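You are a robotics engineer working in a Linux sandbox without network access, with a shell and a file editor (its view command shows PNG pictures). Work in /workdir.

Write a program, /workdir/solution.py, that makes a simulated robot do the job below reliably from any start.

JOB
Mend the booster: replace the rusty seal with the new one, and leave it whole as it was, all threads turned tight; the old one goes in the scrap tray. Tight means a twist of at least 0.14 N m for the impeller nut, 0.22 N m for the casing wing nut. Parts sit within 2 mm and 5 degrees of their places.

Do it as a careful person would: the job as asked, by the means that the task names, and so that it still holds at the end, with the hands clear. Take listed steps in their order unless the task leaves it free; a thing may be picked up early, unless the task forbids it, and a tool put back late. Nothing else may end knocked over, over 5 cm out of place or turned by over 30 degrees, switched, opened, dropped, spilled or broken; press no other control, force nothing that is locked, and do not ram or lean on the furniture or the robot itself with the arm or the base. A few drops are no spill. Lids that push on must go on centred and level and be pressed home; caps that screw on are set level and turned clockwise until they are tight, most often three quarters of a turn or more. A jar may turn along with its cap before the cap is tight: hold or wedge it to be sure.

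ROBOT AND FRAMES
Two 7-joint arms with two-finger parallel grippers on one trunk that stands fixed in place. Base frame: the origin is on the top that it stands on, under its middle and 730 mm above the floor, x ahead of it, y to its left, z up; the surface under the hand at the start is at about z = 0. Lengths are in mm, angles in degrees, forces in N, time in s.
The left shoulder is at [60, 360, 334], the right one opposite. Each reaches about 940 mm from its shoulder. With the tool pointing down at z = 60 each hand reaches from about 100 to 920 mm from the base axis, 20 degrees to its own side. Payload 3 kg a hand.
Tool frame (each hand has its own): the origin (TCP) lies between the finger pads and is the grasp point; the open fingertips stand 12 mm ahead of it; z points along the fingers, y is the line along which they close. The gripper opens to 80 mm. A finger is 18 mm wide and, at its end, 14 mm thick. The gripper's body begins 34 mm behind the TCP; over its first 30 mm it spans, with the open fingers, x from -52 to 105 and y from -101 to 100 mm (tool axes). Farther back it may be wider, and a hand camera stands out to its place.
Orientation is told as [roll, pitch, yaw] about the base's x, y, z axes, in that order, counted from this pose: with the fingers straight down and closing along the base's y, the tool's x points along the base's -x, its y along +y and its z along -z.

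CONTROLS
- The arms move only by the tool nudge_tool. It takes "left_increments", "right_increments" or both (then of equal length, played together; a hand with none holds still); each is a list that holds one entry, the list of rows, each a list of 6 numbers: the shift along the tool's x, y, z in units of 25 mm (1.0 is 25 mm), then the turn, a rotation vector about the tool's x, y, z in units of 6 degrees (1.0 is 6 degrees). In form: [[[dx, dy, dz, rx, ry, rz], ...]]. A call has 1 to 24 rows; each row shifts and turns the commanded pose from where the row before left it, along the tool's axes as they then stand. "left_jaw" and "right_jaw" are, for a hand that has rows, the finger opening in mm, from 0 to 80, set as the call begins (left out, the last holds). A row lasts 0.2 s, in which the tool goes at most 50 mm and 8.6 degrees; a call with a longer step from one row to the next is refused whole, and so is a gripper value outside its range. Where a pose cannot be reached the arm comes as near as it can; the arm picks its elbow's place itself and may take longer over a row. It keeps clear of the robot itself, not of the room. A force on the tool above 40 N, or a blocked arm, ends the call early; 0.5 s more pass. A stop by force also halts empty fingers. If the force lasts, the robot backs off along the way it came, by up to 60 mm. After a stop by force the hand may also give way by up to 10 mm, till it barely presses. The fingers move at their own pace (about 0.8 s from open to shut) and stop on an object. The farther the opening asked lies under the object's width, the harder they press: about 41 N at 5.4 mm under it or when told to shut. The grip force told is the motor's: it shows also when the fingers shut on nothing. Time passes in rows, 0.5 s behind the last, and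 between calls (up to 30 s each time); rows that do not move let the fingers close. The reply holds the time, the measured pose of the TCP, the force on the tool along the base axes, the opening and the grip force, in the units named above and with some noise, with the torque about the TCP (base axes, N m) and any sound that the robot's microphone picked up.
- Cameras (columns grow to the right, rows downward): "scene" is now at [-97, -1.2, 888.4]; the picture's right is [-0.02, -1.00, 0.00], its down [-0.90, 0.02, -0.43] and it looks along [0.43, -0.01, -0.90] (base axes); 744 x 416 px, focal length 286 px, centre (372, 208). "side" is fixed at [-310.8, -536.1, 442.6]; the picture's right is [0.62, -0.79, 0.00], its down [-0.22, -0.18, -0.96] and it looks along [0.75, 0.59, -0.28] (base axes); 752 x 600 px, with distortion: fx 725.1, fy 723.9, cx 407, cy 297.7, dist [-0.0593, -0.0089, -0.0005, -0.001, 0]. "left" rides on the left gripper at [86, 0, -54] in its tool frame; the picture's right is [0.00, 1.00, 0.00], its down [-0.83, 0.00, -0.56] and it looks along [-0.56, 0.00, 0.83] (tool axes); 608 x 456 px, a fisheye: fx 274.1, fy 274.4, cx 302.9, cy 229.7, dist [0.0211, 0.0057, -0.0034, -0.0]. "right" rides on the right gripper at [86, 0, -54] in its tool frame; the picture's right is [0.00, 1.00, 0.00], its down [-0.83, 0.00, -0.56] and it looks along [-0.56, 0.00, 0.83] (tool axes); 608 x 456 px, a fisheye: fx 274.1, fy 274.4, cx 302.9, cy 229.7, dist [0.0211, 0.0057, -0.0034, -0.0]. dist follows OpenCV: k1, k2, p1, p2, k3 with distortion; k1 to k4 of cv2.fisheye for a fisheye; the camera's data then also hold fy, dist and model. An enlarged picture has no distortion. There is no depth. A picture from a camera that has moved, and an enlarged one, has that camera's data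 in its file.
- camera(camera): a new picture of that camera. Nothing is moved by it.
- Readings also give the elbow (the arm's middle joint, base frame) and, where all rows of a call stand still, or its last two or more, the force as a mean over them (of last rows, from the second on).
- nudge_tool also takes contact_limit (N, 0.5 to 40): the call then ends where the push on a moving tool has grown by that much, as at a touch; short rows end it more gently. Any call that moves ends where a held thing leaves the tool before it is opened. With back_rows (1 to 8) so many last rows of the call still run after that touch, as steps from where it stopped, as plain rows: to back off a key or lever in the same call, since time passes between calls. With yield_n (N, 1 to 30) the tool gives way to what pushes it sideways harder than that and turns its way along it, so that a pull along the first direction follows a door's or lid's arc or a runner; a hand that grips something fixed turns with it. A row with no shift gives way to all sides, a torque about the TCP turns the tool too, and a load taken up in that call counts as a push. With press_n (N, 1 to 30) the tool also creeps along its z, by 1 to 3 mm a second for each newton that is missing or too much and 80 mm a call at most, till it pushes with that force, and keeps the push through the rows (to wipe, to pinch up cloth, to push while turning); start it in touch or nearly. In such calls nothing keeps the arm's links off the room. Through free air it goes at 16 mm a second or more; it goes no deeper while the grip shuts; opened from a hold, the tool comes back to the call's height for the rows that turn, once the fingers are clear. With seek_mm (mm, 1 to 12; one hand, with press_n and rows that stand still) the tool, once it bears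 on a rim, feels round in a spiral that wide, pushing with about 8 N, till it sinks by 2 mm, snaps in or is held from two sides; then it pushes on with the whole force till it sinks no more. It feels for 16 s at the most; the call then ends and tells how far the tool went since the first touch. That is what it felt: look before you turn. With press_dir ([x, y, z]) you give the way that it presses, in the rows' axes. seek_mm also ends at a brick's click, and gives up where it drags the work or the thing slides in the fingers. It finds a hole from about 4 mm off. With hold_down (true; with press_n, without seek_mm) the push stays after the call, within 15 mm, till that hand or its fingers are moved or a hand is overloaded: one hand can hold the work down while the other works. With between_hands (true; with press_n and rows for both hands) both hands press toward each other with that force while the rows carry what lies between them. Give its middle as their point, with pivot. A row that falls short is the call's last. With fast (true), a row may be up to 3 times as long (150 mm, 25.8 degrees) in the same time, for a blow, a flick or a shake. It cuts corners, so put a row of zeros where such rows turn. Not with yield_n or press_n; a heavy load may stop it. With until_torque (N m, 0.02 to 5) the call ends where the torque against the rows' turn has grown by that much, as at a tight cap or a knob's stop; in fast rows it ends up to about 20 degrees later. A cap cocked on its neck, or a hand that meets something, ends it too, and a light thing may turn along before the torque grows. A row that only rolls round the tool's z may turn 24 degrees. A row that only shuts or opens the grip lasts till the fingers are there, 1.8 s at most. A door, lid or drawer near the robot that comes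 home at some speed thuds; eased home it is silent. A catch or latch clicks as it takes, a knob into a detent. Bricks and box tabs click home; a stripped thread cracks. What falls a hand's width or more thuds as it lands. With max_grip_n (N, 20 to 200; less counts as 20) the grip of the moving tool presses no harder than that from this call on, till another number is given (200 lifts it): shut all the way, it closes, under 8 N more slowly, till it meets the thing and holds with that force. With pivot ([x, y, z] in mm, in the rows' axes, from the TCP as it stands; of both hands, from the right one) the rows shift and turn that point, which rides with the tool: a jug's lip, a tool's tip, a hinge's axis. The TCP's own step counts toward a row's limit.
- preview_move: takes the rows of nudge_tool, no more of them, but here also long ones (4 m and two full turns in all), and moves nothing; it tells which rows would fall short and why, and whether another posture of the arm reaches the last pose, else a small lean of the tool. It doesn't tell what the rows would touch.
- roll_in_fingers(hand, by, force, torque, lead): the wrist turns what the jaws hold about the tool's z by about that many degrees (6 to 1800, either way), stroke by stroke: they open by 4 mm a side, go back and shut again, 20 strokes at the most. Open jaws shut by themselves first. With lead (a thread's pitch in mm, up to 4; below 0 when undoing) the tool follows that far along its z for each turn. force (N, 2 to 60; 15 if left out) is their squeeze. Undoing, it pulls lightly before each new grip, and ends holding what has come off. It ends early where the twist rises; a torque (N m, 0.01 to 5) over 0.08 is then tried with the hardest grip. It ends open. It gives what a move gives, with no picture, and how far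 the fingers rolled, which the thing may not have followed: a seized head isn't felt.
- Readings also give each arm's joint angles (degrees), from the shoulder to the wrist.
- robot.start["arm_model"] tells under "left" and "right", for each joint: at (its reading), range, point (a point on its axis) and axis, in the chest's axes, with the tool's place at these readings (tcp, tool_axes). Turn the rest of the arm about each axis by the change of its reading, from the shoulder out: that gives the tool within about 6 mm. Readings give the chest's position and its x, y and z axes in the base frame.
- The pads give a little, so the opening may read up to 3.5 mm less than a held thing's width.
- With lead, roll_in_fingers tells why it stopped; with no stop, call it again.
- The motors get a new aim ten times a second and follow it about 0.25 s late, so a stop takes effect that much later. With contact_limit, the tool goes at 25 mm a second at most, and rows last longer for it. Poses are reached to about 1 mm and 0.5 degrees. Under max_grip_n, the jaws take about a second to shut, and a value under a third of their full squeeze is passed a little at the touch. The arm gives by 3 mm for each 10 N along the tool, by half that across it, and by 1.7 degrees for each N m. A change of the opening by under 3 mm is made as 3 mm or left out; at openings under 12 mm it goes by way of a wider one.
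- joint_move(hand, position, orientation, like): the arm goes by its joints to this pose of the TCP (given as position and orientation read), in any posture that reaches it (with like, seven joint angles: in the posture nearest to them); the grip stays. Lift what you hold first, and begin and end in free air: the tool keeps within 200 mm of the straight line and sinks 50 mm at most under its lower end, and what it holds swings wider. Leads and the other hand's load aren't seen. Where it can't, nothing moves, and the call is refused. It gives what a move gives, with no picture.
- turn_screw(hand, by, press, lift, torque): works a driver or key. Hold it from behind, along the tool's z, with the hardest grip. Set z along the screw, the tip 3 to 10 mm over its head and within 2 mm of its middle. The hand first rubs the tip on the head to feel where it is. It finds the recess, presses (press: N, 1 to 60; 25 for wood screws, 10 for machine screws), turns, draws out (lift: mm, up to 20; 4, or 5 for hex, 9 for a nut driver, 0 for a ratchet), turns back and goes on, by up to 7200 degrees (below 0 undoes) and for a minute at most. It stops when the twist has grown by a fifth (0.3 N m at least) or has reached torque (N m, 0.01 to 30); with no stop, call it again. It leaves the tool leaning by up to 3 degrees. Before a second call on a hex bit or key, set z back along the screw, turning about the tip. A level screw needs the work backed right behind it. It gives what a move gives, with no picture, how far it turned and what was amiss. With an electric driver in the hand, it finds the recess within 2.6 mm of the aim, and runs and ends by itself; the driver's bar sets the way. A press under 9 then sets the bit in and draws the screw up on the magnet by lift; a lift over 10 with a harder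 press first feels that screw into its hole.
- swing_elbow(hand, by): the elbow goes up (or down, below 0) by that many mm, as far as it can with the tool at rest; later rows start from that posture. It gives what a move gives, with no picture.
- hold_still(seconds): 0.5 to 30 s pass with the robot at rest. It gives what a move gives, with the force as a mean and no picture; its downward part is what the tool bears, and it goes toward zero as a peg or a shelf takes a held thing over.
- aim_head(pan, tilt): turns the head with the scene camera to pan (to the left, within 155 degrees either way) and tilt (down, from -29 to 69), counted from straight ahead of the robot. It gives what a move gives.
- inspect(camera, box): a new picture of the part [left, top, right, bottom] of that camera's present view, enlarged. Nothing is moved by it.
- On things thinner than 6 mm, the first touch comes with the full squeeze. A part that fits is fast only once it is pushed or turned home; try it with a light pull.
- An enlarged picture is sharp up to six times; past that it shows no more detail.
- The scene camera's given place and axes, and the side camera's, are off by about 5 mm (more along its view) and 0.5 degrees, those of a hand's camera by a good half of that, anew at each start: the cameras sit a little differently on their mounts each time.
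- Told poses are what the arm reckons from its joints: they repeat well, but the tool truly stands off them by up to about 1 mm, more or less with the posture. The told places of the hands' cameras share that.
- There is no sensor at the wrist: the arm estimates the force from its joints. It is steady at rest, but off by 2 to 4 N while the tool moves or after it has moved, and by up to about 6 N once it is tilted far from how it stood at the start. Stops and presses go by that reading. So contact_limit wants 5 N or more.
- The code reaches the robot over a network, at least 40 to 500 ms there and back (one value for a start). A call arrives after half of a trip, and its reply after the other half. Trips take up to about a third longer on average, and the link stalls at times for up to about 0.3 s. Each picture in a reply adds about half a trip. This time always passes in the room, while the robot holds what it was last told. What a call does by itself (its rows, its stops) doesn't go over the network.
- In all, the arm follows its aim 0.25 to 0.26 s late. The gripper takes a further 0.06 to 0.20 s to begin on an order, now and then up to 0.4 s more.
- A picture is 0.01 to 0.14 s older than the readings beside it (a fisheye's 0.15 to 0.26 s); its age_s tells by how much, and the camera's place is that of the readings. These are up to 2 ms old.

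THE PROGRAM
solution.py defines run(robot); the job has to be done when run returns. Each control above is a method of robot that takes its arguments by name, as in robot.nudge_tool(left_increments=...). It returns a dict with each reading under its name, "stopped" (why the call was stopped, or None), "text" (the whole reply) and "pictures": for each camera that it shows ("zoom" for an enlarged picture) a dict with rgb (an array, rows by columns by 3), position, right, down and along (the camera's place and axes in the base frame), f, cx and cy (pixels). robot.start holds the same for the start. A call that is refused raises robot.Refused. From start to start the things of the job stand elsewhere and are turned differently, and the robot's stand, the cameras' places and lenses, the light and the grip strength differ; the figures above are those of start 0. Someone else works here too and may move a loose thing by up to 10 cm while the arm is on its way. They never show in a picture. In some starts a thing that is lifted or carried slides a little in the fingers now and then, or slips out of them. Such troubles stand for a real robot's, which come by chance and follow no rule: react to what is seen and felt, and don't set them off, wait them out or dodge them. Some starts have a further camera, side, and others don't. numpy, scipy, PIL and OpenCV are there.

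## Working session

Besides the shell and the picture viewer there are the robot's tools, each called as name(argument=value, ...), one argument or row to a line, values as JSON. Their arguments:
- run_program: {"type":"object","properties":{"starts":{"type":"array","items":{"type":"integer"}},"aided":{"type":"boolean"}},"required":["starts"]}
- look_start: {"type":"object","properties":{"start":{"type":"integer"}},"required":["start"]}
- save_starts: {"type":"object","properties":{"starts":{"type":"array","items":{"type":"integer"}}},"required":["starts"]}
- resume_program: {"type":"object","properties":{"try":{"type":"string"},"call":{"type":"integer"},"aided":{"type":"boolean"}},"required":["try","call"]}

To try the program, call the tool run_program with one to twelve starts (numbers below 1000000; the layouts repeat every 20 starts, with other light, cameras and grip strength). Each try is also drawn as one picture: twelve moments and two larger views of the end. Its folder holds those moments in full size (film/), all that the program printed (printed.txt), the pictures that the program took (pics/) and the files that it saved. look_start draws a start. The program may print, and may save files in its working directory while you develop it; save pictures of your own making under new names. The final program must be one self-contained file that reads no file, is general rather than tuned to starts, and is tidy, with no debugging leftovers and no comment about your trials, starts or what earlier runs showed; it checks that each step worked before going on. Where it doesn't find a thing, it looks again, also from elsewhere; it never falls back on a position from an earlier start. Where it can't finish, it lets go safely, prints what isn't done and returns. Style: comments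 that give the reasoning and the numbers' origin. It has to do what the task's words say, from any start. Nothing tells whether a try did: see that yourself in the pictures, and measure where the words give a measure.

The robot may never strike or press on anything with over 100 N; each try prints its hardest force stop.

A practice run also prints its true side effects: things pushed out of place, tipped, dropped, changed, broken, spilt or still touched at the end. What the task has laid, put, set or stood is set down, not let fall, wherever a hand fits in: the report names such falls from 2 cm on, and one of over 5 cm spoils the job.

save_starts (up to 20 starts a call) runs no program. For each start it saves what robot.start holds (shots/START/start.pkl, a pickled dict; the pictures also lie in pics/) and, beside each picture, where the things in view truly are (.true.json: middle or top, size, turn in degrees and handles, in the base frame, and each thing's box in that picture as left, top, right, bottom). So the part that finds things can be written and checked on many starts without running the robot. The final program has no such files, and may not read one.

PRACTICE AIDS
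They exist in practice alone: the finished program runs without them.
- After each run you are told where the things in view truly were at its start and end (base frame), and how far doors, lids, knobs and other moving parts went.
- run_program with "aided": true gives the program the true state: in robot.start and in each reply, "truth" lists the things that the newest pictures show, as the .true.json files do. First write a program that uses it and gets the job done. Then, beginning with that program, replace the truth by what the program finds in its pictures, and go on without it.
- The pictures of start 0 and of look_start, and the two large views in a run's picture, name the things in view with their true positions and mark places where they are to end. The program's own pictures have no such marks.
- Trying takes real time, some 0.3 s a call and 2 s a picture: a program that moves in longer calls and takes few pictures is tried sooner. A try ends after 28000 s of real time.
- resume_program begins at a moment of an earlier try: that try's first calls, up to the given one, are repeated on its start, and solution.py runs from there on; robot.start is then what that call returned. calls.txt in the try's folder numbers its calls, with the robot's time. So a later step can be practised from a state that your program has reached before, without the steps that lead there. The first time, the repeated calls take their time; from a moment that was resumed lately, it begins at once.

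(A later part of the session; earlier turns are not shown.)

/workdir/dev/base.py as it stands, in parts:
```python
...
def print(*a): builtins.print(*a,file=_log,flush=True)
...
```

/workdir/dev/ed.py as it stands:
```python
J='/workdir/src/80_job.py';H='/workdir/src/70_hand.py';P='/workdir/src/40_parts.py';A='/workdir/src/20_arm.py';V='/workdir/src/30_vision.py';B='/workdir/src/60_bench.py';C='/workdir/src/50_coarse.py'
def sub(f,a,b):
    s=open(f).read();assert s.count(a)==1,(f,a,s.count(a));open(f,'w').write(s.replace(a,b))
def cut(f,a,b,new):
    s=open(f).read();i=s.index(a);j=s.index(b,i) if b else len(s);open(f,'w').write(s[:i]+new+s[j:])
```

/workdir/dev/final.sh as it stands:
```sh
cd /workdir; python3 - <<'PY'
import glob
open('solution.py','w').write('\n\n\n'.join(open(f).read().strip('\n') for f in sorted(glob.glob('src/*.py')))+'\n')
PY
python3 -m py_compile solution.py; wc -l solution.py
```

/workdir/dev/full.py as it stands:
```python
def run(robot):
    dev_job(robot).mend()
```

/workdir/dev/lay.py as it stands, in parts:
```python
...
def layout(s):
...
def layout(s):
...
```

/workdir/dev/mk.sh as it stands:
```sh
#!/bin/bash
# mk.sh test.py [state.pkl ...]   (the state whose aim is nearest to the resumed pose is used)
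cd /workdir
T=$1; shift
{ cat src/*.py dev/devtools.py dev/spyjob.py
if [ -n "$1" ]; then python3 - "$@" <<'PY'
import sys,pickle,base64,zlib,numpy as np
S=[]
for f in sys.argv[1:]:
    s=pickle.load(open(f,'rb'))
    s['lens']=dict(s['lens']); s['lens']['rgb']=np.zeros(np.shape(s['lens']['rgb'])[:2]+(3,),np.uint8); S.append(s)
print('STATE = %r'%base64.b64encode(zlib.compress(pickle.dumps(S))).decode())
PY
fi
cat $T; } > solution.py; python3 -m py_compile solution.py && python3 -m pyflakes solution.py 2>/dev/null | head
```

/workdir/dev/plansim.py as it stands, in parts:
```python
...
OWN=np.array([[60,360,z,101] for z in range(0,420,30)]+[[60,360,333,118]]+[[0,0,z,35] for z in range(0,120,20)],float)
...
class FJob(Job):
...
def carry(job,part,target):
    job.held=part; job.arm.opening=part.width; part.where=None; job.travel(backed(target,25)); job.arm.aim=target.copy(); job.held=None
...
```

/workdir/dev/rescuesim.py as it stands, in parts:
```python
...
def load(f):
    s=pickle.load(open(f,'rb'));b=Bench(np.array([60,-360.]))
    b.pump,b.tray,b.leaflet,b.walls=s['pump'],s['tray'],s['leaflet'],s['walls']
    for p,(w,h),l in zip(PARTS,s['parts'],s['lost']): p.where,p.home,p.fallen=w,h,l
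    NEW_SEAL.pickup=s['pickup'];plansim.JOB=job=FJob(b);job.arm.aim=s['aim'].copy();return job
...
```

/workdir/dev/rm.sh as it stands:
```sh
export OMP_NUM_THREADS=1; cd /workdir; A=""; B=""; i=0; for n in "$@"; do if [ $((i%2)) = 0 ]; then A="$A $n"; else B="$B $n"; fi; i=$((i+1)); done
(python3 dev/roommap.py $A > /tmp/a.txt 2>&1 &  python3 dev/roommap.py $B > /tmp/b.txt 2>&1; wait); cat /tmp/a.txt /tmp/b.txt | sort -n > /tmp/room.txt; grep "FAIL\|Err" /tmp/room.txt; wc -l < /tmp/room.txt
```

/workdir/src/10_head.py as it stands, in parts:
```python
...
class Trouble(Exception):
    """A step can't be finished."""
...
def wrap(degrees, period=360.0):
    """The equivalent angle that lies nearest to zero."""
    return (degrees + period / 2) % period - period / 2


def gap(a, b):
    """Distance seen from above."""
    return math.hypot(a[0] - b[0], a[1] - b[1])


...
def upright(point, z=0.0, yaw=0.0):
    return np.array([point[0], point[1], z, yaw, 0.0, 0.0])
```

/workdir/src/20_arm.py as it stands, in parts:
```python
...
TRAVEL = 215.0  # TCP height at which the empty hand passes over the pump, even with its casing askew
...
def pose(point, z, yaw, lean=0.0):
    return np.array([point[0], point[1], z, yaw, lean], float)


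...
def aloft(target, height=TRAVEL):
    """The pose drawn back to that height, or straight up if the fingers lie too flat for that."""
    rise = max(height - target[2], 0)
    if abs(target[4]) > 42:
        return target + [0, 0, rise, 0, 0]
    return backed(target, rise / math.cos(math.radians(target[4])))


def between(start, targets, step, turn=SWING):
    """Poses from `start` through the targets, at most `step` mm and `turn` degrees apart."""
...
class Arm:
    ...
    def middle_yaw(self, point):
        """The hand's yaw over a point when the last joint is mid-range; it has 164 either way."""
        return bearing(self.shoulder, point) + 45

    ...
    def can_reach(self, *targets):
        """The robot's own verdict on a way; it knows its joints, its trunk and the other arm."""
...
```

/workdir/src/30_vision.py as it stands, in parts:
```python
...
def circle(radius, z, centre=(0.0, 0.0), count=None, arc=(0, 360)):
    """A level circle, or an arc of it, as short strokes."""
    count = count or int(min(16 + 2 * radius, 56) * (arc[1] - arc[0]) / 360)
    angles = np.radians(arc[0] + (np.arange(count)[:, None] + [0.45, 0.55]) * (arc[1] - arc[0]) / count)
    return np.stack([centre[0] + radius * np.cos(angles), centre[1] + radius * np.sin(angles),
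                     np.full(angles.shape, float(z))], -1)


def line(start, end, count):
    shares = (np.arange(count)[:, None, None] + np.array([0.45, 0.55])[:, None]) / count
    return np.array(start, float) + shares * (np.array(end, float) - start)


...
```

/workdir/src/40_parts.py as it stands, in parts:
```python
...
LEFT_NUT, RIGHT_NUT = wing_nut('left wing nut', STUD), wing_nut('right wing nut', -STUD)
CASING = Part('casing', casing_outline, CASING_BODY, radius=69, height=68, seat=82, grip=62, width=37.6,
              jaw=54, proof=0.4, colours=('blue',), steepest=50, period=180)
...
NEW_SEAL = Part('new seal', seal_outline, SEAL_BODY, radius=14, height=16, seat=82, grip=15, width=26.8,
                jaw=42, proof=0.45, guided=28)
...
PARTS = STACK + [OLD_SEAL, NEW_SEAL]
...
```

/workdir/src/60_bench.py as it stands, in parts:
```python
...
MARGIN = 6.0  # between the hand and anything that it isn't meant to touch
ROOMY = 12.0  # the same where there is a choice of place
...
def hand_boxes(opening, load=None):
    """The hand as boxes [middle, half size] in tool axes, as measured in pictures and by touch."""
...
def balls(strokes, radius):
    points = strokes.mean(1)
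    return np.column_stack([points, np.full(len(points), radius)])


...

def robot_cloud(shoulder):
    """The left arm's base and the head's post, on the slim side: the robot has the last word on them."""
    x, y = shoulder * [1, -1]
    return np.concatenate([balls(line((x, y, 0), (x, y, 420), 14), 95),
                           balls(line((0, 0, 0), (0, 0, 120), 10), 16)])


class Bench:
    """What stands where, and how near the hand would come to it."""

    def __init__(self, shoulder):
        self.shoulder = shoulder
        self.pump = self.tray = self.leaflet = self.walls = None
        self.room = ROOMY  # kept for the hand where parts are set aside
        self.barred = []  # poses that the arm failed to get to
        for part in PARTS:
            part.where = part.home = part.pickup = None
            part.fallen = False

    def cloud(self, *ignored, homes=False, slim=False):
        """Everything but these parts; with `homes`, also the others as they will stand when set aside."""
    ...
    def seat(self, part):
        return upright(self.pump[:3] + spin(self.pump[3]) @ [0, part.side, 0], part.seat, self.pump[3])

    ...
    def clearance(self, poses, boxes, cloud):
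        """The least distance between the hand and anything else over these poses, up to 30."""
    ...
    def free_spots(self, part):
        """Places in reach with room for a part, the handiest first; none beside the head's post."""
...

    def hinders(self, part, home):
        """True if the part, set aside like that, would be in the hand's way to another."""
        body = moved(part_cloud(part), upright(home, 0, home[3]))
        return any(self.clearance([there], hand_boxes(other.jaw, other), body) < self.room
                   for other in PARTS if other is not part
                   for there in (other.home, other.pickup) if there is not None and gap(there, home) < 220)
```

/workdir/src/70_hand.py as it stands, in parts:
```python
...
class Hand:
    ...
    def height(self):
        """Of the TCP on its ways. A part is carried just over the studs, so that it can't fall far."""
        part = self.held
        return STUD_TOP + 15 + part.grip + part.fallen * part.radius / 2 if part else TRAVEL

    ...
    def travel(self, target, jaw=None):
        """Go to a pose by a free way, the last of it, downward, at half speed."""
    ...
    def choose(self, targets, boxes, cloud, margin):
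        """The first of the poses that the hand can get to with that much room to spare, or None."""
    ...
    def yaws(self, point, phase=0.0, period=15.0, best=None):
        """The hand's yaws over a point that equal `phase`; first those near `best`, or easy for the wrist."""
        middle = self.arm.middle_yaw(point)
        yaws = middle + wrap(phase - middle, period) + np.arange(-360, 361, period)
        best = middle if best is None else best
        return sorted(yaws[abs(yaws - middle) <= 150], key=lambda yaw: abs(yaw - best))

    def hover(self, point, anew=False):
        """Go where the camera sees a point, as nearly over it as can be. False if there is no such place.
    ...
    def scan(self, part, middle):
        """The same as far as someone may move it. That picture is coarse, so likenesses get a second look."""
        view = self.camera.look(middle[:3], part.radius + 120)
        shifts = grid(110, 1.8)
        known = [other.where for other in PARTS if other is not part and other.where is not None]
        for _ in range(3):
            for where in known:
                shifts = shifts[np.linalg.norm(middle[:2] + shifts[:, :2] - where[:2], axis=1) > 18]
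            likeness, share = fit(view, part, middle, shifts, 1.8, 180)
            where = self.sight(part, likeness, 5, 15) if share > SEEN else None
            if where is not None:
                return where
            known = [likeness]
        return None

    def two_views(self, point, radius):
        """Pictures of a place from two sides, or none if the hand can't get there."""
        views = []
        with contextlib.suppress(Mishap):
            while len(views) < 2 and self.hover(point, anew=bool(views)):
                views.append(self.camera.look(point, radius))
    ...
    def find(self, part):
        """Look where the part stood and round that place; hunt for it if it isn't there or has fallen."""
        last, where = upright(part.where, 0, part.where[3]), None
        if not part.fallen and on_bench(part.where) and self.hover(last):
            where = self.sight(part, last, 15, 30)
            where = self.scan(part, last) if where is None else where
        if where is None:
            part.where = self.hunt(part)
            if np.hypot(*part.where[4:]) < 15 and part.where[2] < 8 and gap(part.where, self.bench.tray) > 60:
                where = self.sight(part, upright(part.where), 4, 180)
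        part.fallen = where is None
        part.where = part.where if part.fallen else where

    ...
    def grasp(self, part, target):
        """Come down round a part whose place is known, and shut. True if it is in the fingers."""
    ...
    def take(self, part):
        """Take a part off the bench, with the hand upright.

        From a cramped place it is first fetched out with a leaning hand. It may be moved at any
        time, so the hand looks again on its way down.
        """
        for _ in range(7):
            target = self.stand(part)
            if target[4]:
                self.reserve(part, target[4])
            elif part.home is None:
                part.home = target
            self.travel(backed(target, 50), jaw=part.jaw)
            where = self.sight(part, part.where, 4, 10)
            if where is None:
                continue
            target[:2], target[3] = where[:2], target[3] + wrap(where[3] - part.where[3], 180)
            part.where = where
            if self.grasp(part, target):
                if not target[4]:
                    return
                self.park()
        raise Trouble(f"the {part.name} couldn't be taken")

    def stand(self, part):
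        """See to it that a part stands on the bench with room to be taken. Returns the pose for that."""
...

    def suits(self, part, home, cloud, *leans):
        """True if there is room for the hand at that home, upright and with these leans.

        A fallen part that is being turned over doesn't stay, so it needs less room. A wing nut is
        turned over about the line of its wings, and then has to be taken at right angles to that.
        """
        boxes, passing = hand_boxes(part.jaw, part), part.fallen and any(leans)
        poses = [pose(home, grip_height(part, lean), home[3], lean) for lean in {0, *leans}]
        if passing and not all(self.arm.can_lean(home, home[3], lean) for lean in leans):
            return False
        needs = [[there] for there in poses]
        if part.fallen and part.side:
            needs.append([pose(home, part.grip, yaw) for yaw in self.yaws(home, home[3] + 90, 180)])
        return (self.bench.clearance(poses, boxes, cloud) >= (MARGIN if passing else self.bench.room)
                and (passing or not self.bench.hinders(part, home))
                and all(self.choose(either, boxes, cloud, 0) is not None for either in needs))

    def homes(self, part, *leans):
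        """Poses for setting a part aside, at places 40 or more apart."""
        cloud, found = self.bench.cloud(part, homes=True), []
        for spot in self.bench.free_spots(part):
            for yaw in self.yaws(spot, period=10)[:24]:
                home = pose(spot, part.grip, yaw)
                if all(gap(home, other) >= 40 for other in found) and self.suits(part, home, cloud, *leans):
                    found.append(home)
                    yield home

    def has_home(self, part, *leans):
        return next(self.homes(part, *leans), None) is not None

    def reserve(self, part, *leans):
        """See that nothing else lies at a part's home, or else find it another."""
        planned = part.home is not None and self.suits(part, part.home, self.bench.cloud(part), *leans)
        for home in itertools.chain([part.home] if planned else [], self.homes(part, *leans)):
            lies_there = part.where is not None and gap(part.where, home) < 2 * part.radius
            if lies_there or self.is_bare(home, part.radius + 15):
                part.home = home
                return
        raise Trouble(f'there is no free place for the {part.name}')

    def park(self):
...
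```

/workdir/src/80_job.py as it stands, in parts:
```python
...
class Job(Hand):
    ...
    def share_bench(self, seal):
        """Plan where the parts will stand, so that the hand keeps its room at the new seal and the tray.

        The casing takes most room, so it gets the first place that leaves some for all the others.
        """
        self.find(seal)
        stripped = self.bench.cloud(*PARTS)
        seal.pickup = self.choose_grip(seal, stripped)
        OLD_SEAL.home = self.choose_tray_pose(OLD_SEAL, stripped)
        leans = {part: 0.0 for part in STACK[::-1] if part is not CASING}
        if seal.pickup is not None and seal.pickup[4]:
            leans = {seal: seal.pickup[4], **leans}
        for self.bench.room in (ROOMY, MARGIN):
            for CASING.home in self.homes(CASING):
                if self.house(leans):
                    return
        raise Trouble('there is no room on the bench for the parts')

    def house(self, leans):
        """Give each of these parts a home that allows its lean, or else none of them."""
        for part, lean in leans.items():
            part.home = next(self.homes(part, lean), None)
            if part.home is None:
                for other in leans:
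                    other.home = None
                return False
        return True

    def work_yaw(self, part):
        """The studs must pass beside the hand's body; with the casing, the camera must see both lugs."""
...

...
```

View /tmp/v.png

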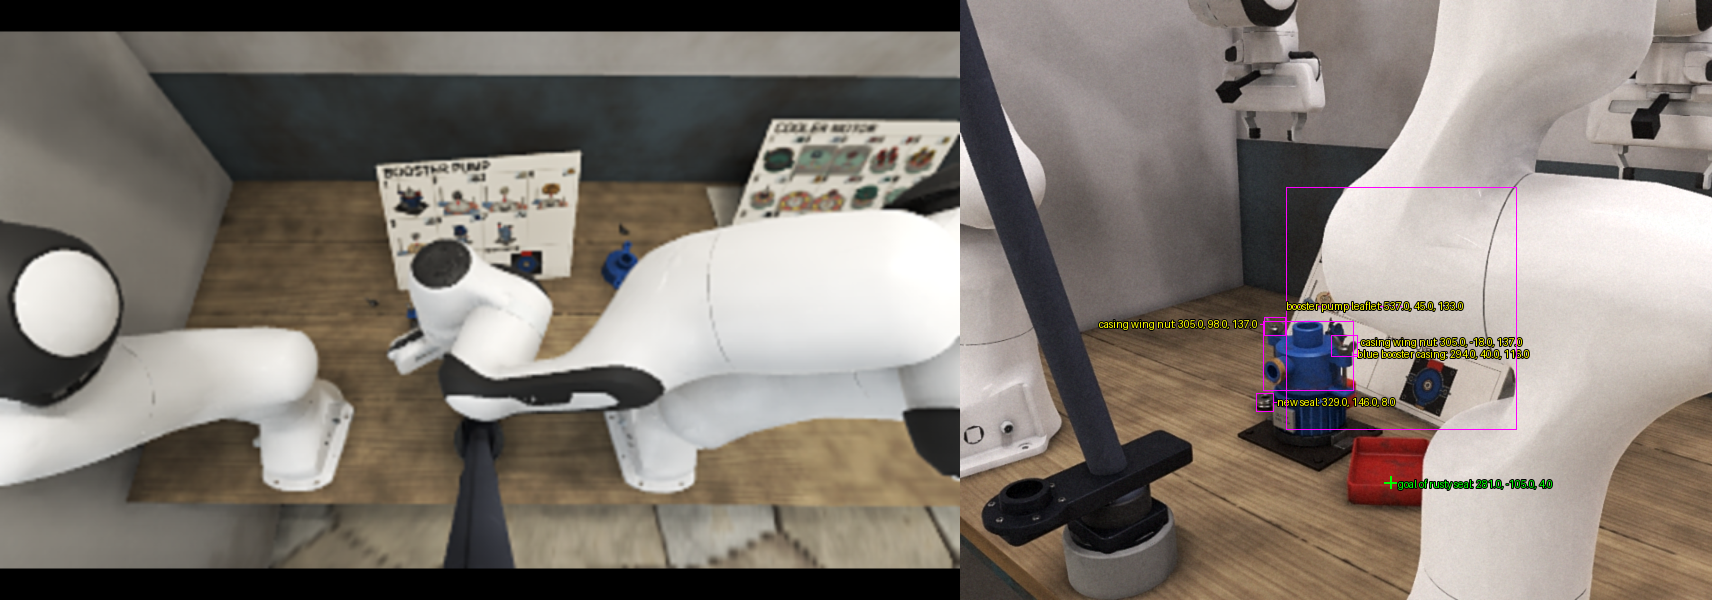

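```bash
cd /workdir && python3 - <<'E'
import cv2,json,numpy as np
d=json.load(open('start0/pics/000_side.json'));print({k:v for k,v in d.items() if k not in('things',)})
s=cv2.imread('shots/0/pics/000_side.png')
R=np.array([d['right'],d['down'],d['along']]);p=np.array(d['position'])
K=np.array([[d['f'],0,d['cx']],[0,d.get('fy',d['f']),d['cy']],[0,0,1]]);D=np.array(d['dist'])
def pr(P): return cv2.projectPoints((np.array(P,float)-p)@R.T,np.zeros(3),np.zeros(3),K,D)[0][:,0]
k=4;x0,y0=0,370
im=cv2.resize(s[y0:600,x0:300],None,fx=k,fy=k,interpolation=cv2.INTER_CUBIC);im=np.clip(im.astype(float)**.6*255**.4,0,255).astype(np.uint8)
for x in range(-100,121,20):
  for z in range(0,161,20):
    q=(pr([[x,0,z]])[0]-[x0,y0])*k; cv2.circle(im,tuple(map(int,q)),2,(0,255,0),-1)
    if z==160: cv2.putText(im,str(x),tuple(map(int,q-[10,6])),0,.45,(0,255,255),1)
    if x==120: cv2.putText(im,str(z),tuple(map(int,q+[6,0])),0,.45,(0,255,255),1)
cv2.imwrite('/tmp/v.png',im)
E
```

```text
{'position': [-310.8, -536.1, 442.6], 'right': [0.619, -0.7854, 0.0], 'down': [-0.2227, -0.1755, -0.959], 'along': [0.7532, 0.5936, -0.2835], 'f': 725.1, 'cx': 407.0, 'cy': 297.7, 'fy': 723.9, 'dist': [-0.0593, -0.0089, -0.0005, -0.001, 0], 'model': 'radial', 'age_s': 0.079}
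```

View /tmp/v.png

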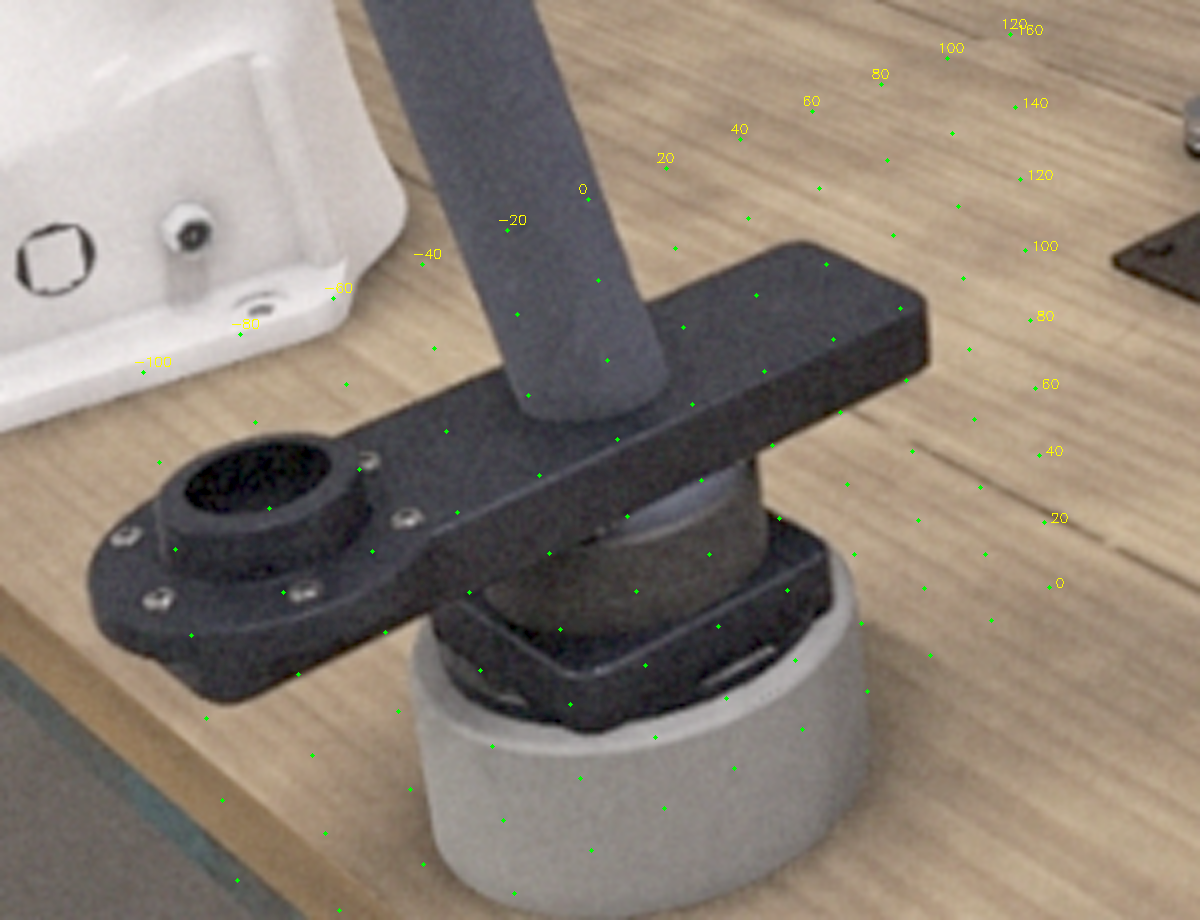

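```bash
cd /workdir && cat dev/ps.sh dev/rs.sh; bash dev/ps.sh 0 > /tmp/before.txt 2>&1; python3 - <<'E'
import sys; sys.path.insert(0,'dev')
from ed import *
cut(B,"def robot_cloud","class Bench",'''def robot_cloud(shoulder):
    """The left arm's base, and the head's post with its pedestal and the crossbar that juts out ahead."""
    x, y = shoulder * [1, -1]
    return np.concatenate([balls(line((x, y, 0), (x, y, 420), 14), 95), balls(circle(32, 25, count=12), 16),
                           balls(line((0, 0, 50), (0, 0, 85), 3), 30),
                           *(balls(line((-100, side, 104), (68, side, 104), 14), 8) for side in (-14, 14))])


''')
sub(H,"""        for _ in range(7):
            target = self.stand(part)
""","""        for attempt in range(7):
            target = self.stand(part)
""")
cut(H,"            if where is None:\n                continue\n            target[:2]","        raise Trouble(f\"the {part.name} couldn't be taken",'''            if where is not None:
                target[:2], target[3] = where[:2], target[3] + wrap(where[3] - part.where[3], 180)
                part.where = where
            if where is not None and self.grasp(part, target):
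                if not target[4]:
                    return
                self.park()
            elif attempt:  # then something may be in the way of the camera or the fingers
                self.bench.barred.append(target)
''')
E
bash dev/ps.sh 0 > /tmp/after.txt 2>&1; diff <(cut -d' ' -f1,7- /tmp/before.txt) <(cut -d' ' -f1,7- /tmp/after.txt) | cut -c1-220
```

```text
export OMP_NUM_THREADS=1; cd /workdir; (python3 dev/plansim.py $1 0 1 2 3 4 5 6 7 8 9 > /tmp/a.txt 2>&1 &  python3 dev/plansim.py $1 10 11 12 13 14 15 16 17 18 19 > /tmp/b.txt 2>&1; wait); cat /tmp/a.txt /tmp/b.txt | cut -c1-230
export OMP_NUM_THREADS=1; cd /workdir; (python3 dev/plansim.py 1 $(seq $1 2 $2) > /tmp/a.txt 2>&1 &  python3 dev/plansim.py 1 $(seq $(($1+1)) 2 $2) > /tmp/b.txt 2>&1; wait); cat /tmp/a.txt /tmp/b.txt | grep "FAIL\|Err" | cut -c1-230; cat /tmp/a.txt /tmp/b.txt | wc -l
12,13c12,13
< 11 315,210 405,210 405,-405 195,150 165,75 345,-195
< 12 315,255 135,30 405,-330 135,-45 525,-360 330,-180
---
> 11 315,210 405,210 405,-405 180,135 165,75 345,-195
> 12 315,255 135,210 405,-330 135,-45 525,-360 330,-180 | FAIL there is no free place for the right wing nut
16c16
< 15 435,-390 180,-60 420,-255 495,-345 540,-285 390,-360
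---
> 15 405,-420 165,15 420,-255 180,-60 510,-345 540,-285 | new seal lean12 c7 | repark c22
19c19
< 18 555,-330 390,-120 375,-300 330,-180 480,-360 375,-180 | tray lean 20
---
> 18 405,-420 390,-75 375,-300 540,-330 480,-360 405,-165 | tray lean 20 | new seal lean12 c7 | repark c14
```

```bash
cd /workdir && cat /tmp/after.txt | cut -c1-200; cat > /tmp/q.py <<'E'
import sys; sys.path.insert(0,'/workdir/dev')
import plansim
from plansim import *
b=layout(12); plansim.JOB=job=FJob(b); job.hover(b.tray); job.share_bench(NEW_SEAL)
for p in PARTS: print(p.name,p.home,p.pickup)
print(b.room)
part=LEFT_NUT; job.reserve(part); job.travel(pose(job.bench.seat(part),180,job.work_yaw(part)),jaw=part.jaw)
job.arm.aim[3]=job.arm.middle_yaw(job.bench.seat(part))+90
carry(job,part,part.home); part.where=upright(part.home,0,part.home[3])
part=RIGHT_NUT; h=part.home; cloud=b.cloud(part); boxes=hand_boxes(part.jaw,part)
print(job.arm.aim, b.clearance([h],boxes,cloud), b.hinders(part,h), job.choose([h],boxes,cloud,0), b.clearance([h],hand_boxes(80)[2:],OWN), job.arm.middle_yaw(h))
E
python3 /tmp/q.py
```

```text
0 prev 81 top 290 4s 480,-405 390,-405 405,-255 510,-345 180,-45 420,-360 | new seal lean24 c7 | repark c19
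1 prev 72 top 227 5s 375,-435 510,-360 420,-285 405,-390 180,-60 540,-300 | tray lean 12 | new seal lean0 c7
2 prev 88 top 227 3s 180,0 450,-375 390,-285 210,-60 405,-105 390,-165
3 prev 72 top 290 6s 600,-300 390,-420 420,-255 450,-375 510,-330 390,-360 | tray lean 20
4 prev 138 top 227 7s 465,-420 165,15 405,-300 390,-405 195,-60 375,-135 | new seal lean35 c7 | repark c13
5 prev 89 top 227 2s 525,-135 525,-195 420,-255 405,-45 435,-120 360,-150
6 prev 72 top 227 6s 585,-300 540,-360 405,-255 390,-390 450,-375 510,-315
7 prev 1467 top 290 42s 330,330 495,-375 390,-390 330,0 345,255 300,-60 | new seal lean12 c8 | repark c13
8 prev 72 top 227 3s 390,-360 540,-210 420,-255 450,-75 210,-75 435,-120
9 prev 72 top 227 4s 525,-360 390,-45 405,-330 150,-45 375,-135 360,-210 | new seal lean0 c7
10 prev 72 top 233 5s 315,150 360,-480 390,-375 495,-450 525,-390 360,-210 | tray lean 12
11 prev 72 top 227 7s 315,210 405,210 405,-405 180,135 165,75 345,-195
12 prev 456 top 215 13s 315,255 135,210 405,-330 135,-45 525,-360 330,-180 | FAIL there is no free place for the right wing nut
13 prev 72 top 290 6s 315,150 135,90 390,-420 390,150 510,-450 375,-225 | new seal lean0 c10
14 prev 72 top 227 2s 540,-210 420,-15 420,-255 495,-165 435,-120 360,-150 | new seal lean0 c6
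15 prev 81 top 290 5s 405,-420 165,15 420,-255 180,-60 510,-345 540,-285 | new seal lean12 c7 | repark c22
16 prev 72 top 227 2s 480,-165 360,-75 420,-255 420,-120 330,-180 375,-135 | new seal lean0 c7
17 prev 72 top 227 4s 180,-60 495,-360 420,-270 405,-375 540,-285 465,-165
18 prev 81 top 227 5s 405,-420 390,-75 375,-300 540,-330 480,-360 405,-165 | tray lean 20 | new seal lean12 c7 | repark c14
19 prev 72 top 233 3s 510,-330 390,-360 420,-255 540,-255 210,-75 525,-195 | new seal lean0 c9
left wing nut [315.  255.   14.5 100.    0. ] None
right wing nut [135.  210.   14.5 120.    0. ] None
casing [ 405. -330.   62.   80.    0.] None
impeller nut [135.  -45.   14.5 160.    0. ] None
impeller [ 525.  -360.    14.5   20.     0. ] None
spacer [ 330. -180.   14.   20.    0.] None
rusty seal [238. -51.  24. 102.   0.] None
new seal None [105. 128.  15. 130.   0.]
12.0
[315.  255.   14.5 100.    0. ] 13.07716580590727 False None 12.4038105676658 127.50414236027014
```

```bash
cd /workdir && cat >> /tmp/q.py <<'E'
self=job; target=h
low = self.height()
start, end = aloft(self.arm.aim, low), aloft(target, low)
over_pump = pose(self.bench.pump, low, (start[3] + end[3]) / 2)
least = min(0, 0, self.bench.clearance([start], boxes, cloud) - 1)
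print(b.clearance([start],boxes,cloud),b.clearance([end],boxes,cloud),b.clearance([end],hand_boxes(80)[2:],OWN))
for z, stops in itertools.product(sorted({low, low + 18, TRAVEL, 290, 350}), ([], [over_pump])):
    corners = [pose(there, max(there[2], z), *there[3:]) for there in (start, *stops, end)]
    across = map(self.arm.unfolded, between(start, corners, 40))
    way = [start, *across, end, target]
    room = self.bench.clearance(between(start, way, 20, 12), boxes, cloud)
    print(z,len(stops),room,least,self.arm.can_reach(*way))
E
python3 /tmp/q.py | tail -9
```

```text
30.0 18.4038105676658 -1.8732405891431512
215.0 0 13.07716580590727 0 False
215.0 1 13.07716580590727 0 False
233.0 0 13.07716580590727 0 False
233.0 1 13.07716580590727 0 False
290 0 13.07716580590727 0 False
290 1 13.07716580590727 0 False
350 0 13.07716580590727 0 False
350 1 13.07716580590727 0 False
```

```bash
cd /workdir && python3 - <<'E'
import sys; sys.path.insert(0,'dev')
from ed import *
sub(B,"        self.room = ROOMY  # kept for the hand where parts are set aside\n","")
sub(B,'''    def hinders(self, part, home):
        """True if the part, set aside like that, would be in the hand's way to another."""''','''    def hinders(self, part, home, room):
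        """True if the part, set aside like that, would leave the hand less room at another."""''')
sub(B,"body) < self.room","body) < room")
sub(H,"def suits(self, part, home, cloud, *leans):","def suits(self, part, home, cloud, leans=(), room=MARGIN):")
sub(H,"(MARGIN if passing else self.bench.room)","(MARGIN if passing else room)")
sub(H,"self.bench.hinders(part, home))","self.bench.hinders(part, home, room))")
cut(H,"    def homes(self","    def has_home",'''    def homes(self, part, *leans, rooms=(ROOMY, MARGIN)):
        """Poses for setting a part aside, at places 40 or more apart. The roomy ones come first."""
        cloud, found = self.bench.cloud(part, homes=True), []
        for room, spot in itertools.product(rooms, self.bench.free_spots(part)):
            if all(gap(spot, other) >= 40 for other in found):
                poses = (pose(spot, part.grip, yaw) for yaw in self.yaws(spot, period=10)[:24])
                home = next((there for there in poses if self.suits(part, there, cloud, leans, room)), None)
                if home is not None:
                    found.append(home)
                    yield home

''')
sub(H,"self.bench.cloud(part), *leans)","self.bench.cloud(part), leans)")
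sub(J,'''        for self.bench.room in (ROOMY, MARGIN):
            for CASING.home in self.homes(CASING):
                if self.house(leans):''','''        for rooms in ([ROOMY], [ROOMY, MARGIN]):
            for CASING.home in self.homes(CASING, rooms=rooms):
                if self.house(leans, rooms):''')
sub(J,"def house(self, leans):","def house(self, leans, rooms):")
sub(J,"next(self.homes(part, lean), None)","next(self.homes(part, lean, rooms=rooms), None)")
E
bash dev/ps.sh 0 > /tmp/after.txt 2>&1; grep -E "^(4|7|11|12|15|18) " /tmp/after.txt; grep -c FAIL /tmp/after.txt; time bash dev/rs.sh 100 159
```

```text
4 prev 138 top 227 7s 465,-420 165,15 405,-300 390,-405 195,-60 375,-135 | new seal lean35 c7 | repark c13
7 prev 1467 top 290 41s 330,330 495,-375 390,-390 330,0 345,255 300,-60 | new seal lean12 c8 | repark c13
11 prev 72 top 227 7s 315,210 405,210 405,-405 180,135 165,75 345,-195
12 prev 513 top 290 14s 315,255 135,210 405,-330 135,-45 525,-360 330,-180 | right wing nut lean0 c9
15 prev 81 top 290 5s 405,-420 165,15 420,-255 180,-60 510,-345 540,-285 | new seal lean12 c7 | repark c22
18 prev 81 top 227 5s 405,-420 390,-75 375,-300 540,-330 480,-360 405,-165 | tray lean 20 | new seal lean12 c7 | repark c14
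0
106 prev 5 top 215 0s FAIL the hand has no room at the scrap tray
118 prev 1674 top 215 98s FAIL there is no room on the bench for the parts
60
real	3m18.632s
user	5m17.663s
sys	0m0.473s
```

```bash
cd /workdir && grep -c FAIL /tmp/room_before.txt; grep FAIL /tmp/room_before.txt | cut -c1-120; rm -f /tmp/plan_*.pkl; time bash dev/rm.sh $(seq 10000 10199) | cut -c1-130; cp /tmp/room.txt /tmp/room_ahead.txt
```

```text
1
10132 FAIL no home for lean -24 spacer tilt 0 moved rel [  31. -316.] leaf [-104. -202.] tray 181 span 263 7s
200
real	2m39.897s
user	4m1.294s
sys	0m0.479s
```

```bash
cd /workdir && time timeout 570 bash dev/rm.sh $(seq 0 159) | cut -c1-130
```

```text
14 FAIL right wing nut tilt 117 tray rel [ 39. -85.] leaf [-134. -192.] tray 74 span 463 0s
21 FAIL impeller nut tilt 90  rel [  55. -253.] leaf [ -93. -314.] tray 92 span 315 0s
43 FAIL rusty seal tilt 0  rel [ 183. -163.] leaf [ 130. -259.] tray 206 span 422 2s
60 FAIL right wing nut tilt 117 leaflet rel [121. -15.] leaf [-10. -37.] tray 195 span 531 0s
75 FAIL new seal tilt 90  rel [-160. -268.] leaf [-236. -310.] tray 180 span 157 0s
80 FAIL spacer tilt 0 leaflet rel [101.  16.] leaf [-34. -10.] tray 204 span 541 2s
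93 FAIL spacer tilt 0 pump rel [-55. -85.] leaf [-232.    9.] tray 101 span 299 1s
94 FAIL left wing nut tilt 117  rel [ -28. -102.] leaf [-199. -217.] tray 72 span 410 0s
125 FAIL spacer tilt 90 pump rel [  9. -83.] leaf [-187. -124.] tray 73 span 420 1s
152 FAIL new seal tilt 90 leaflet rel [89. 29.] leaf [-10. 135.] tray 201 span 557 1s
160
real	8m28.180s
user	13m51.138s
sys	0m2.732s
```

```bash
cd /workdir; bash dev/final.sh && python3 dev/lint.py; cp -r src dev/bak/src_v11; bash dev/mk.sh dev/full.py; df -h /workdir | tail -1
```

```text
1934 solution.py
/dev/vda        252G  5.2G   76G   7% /
```

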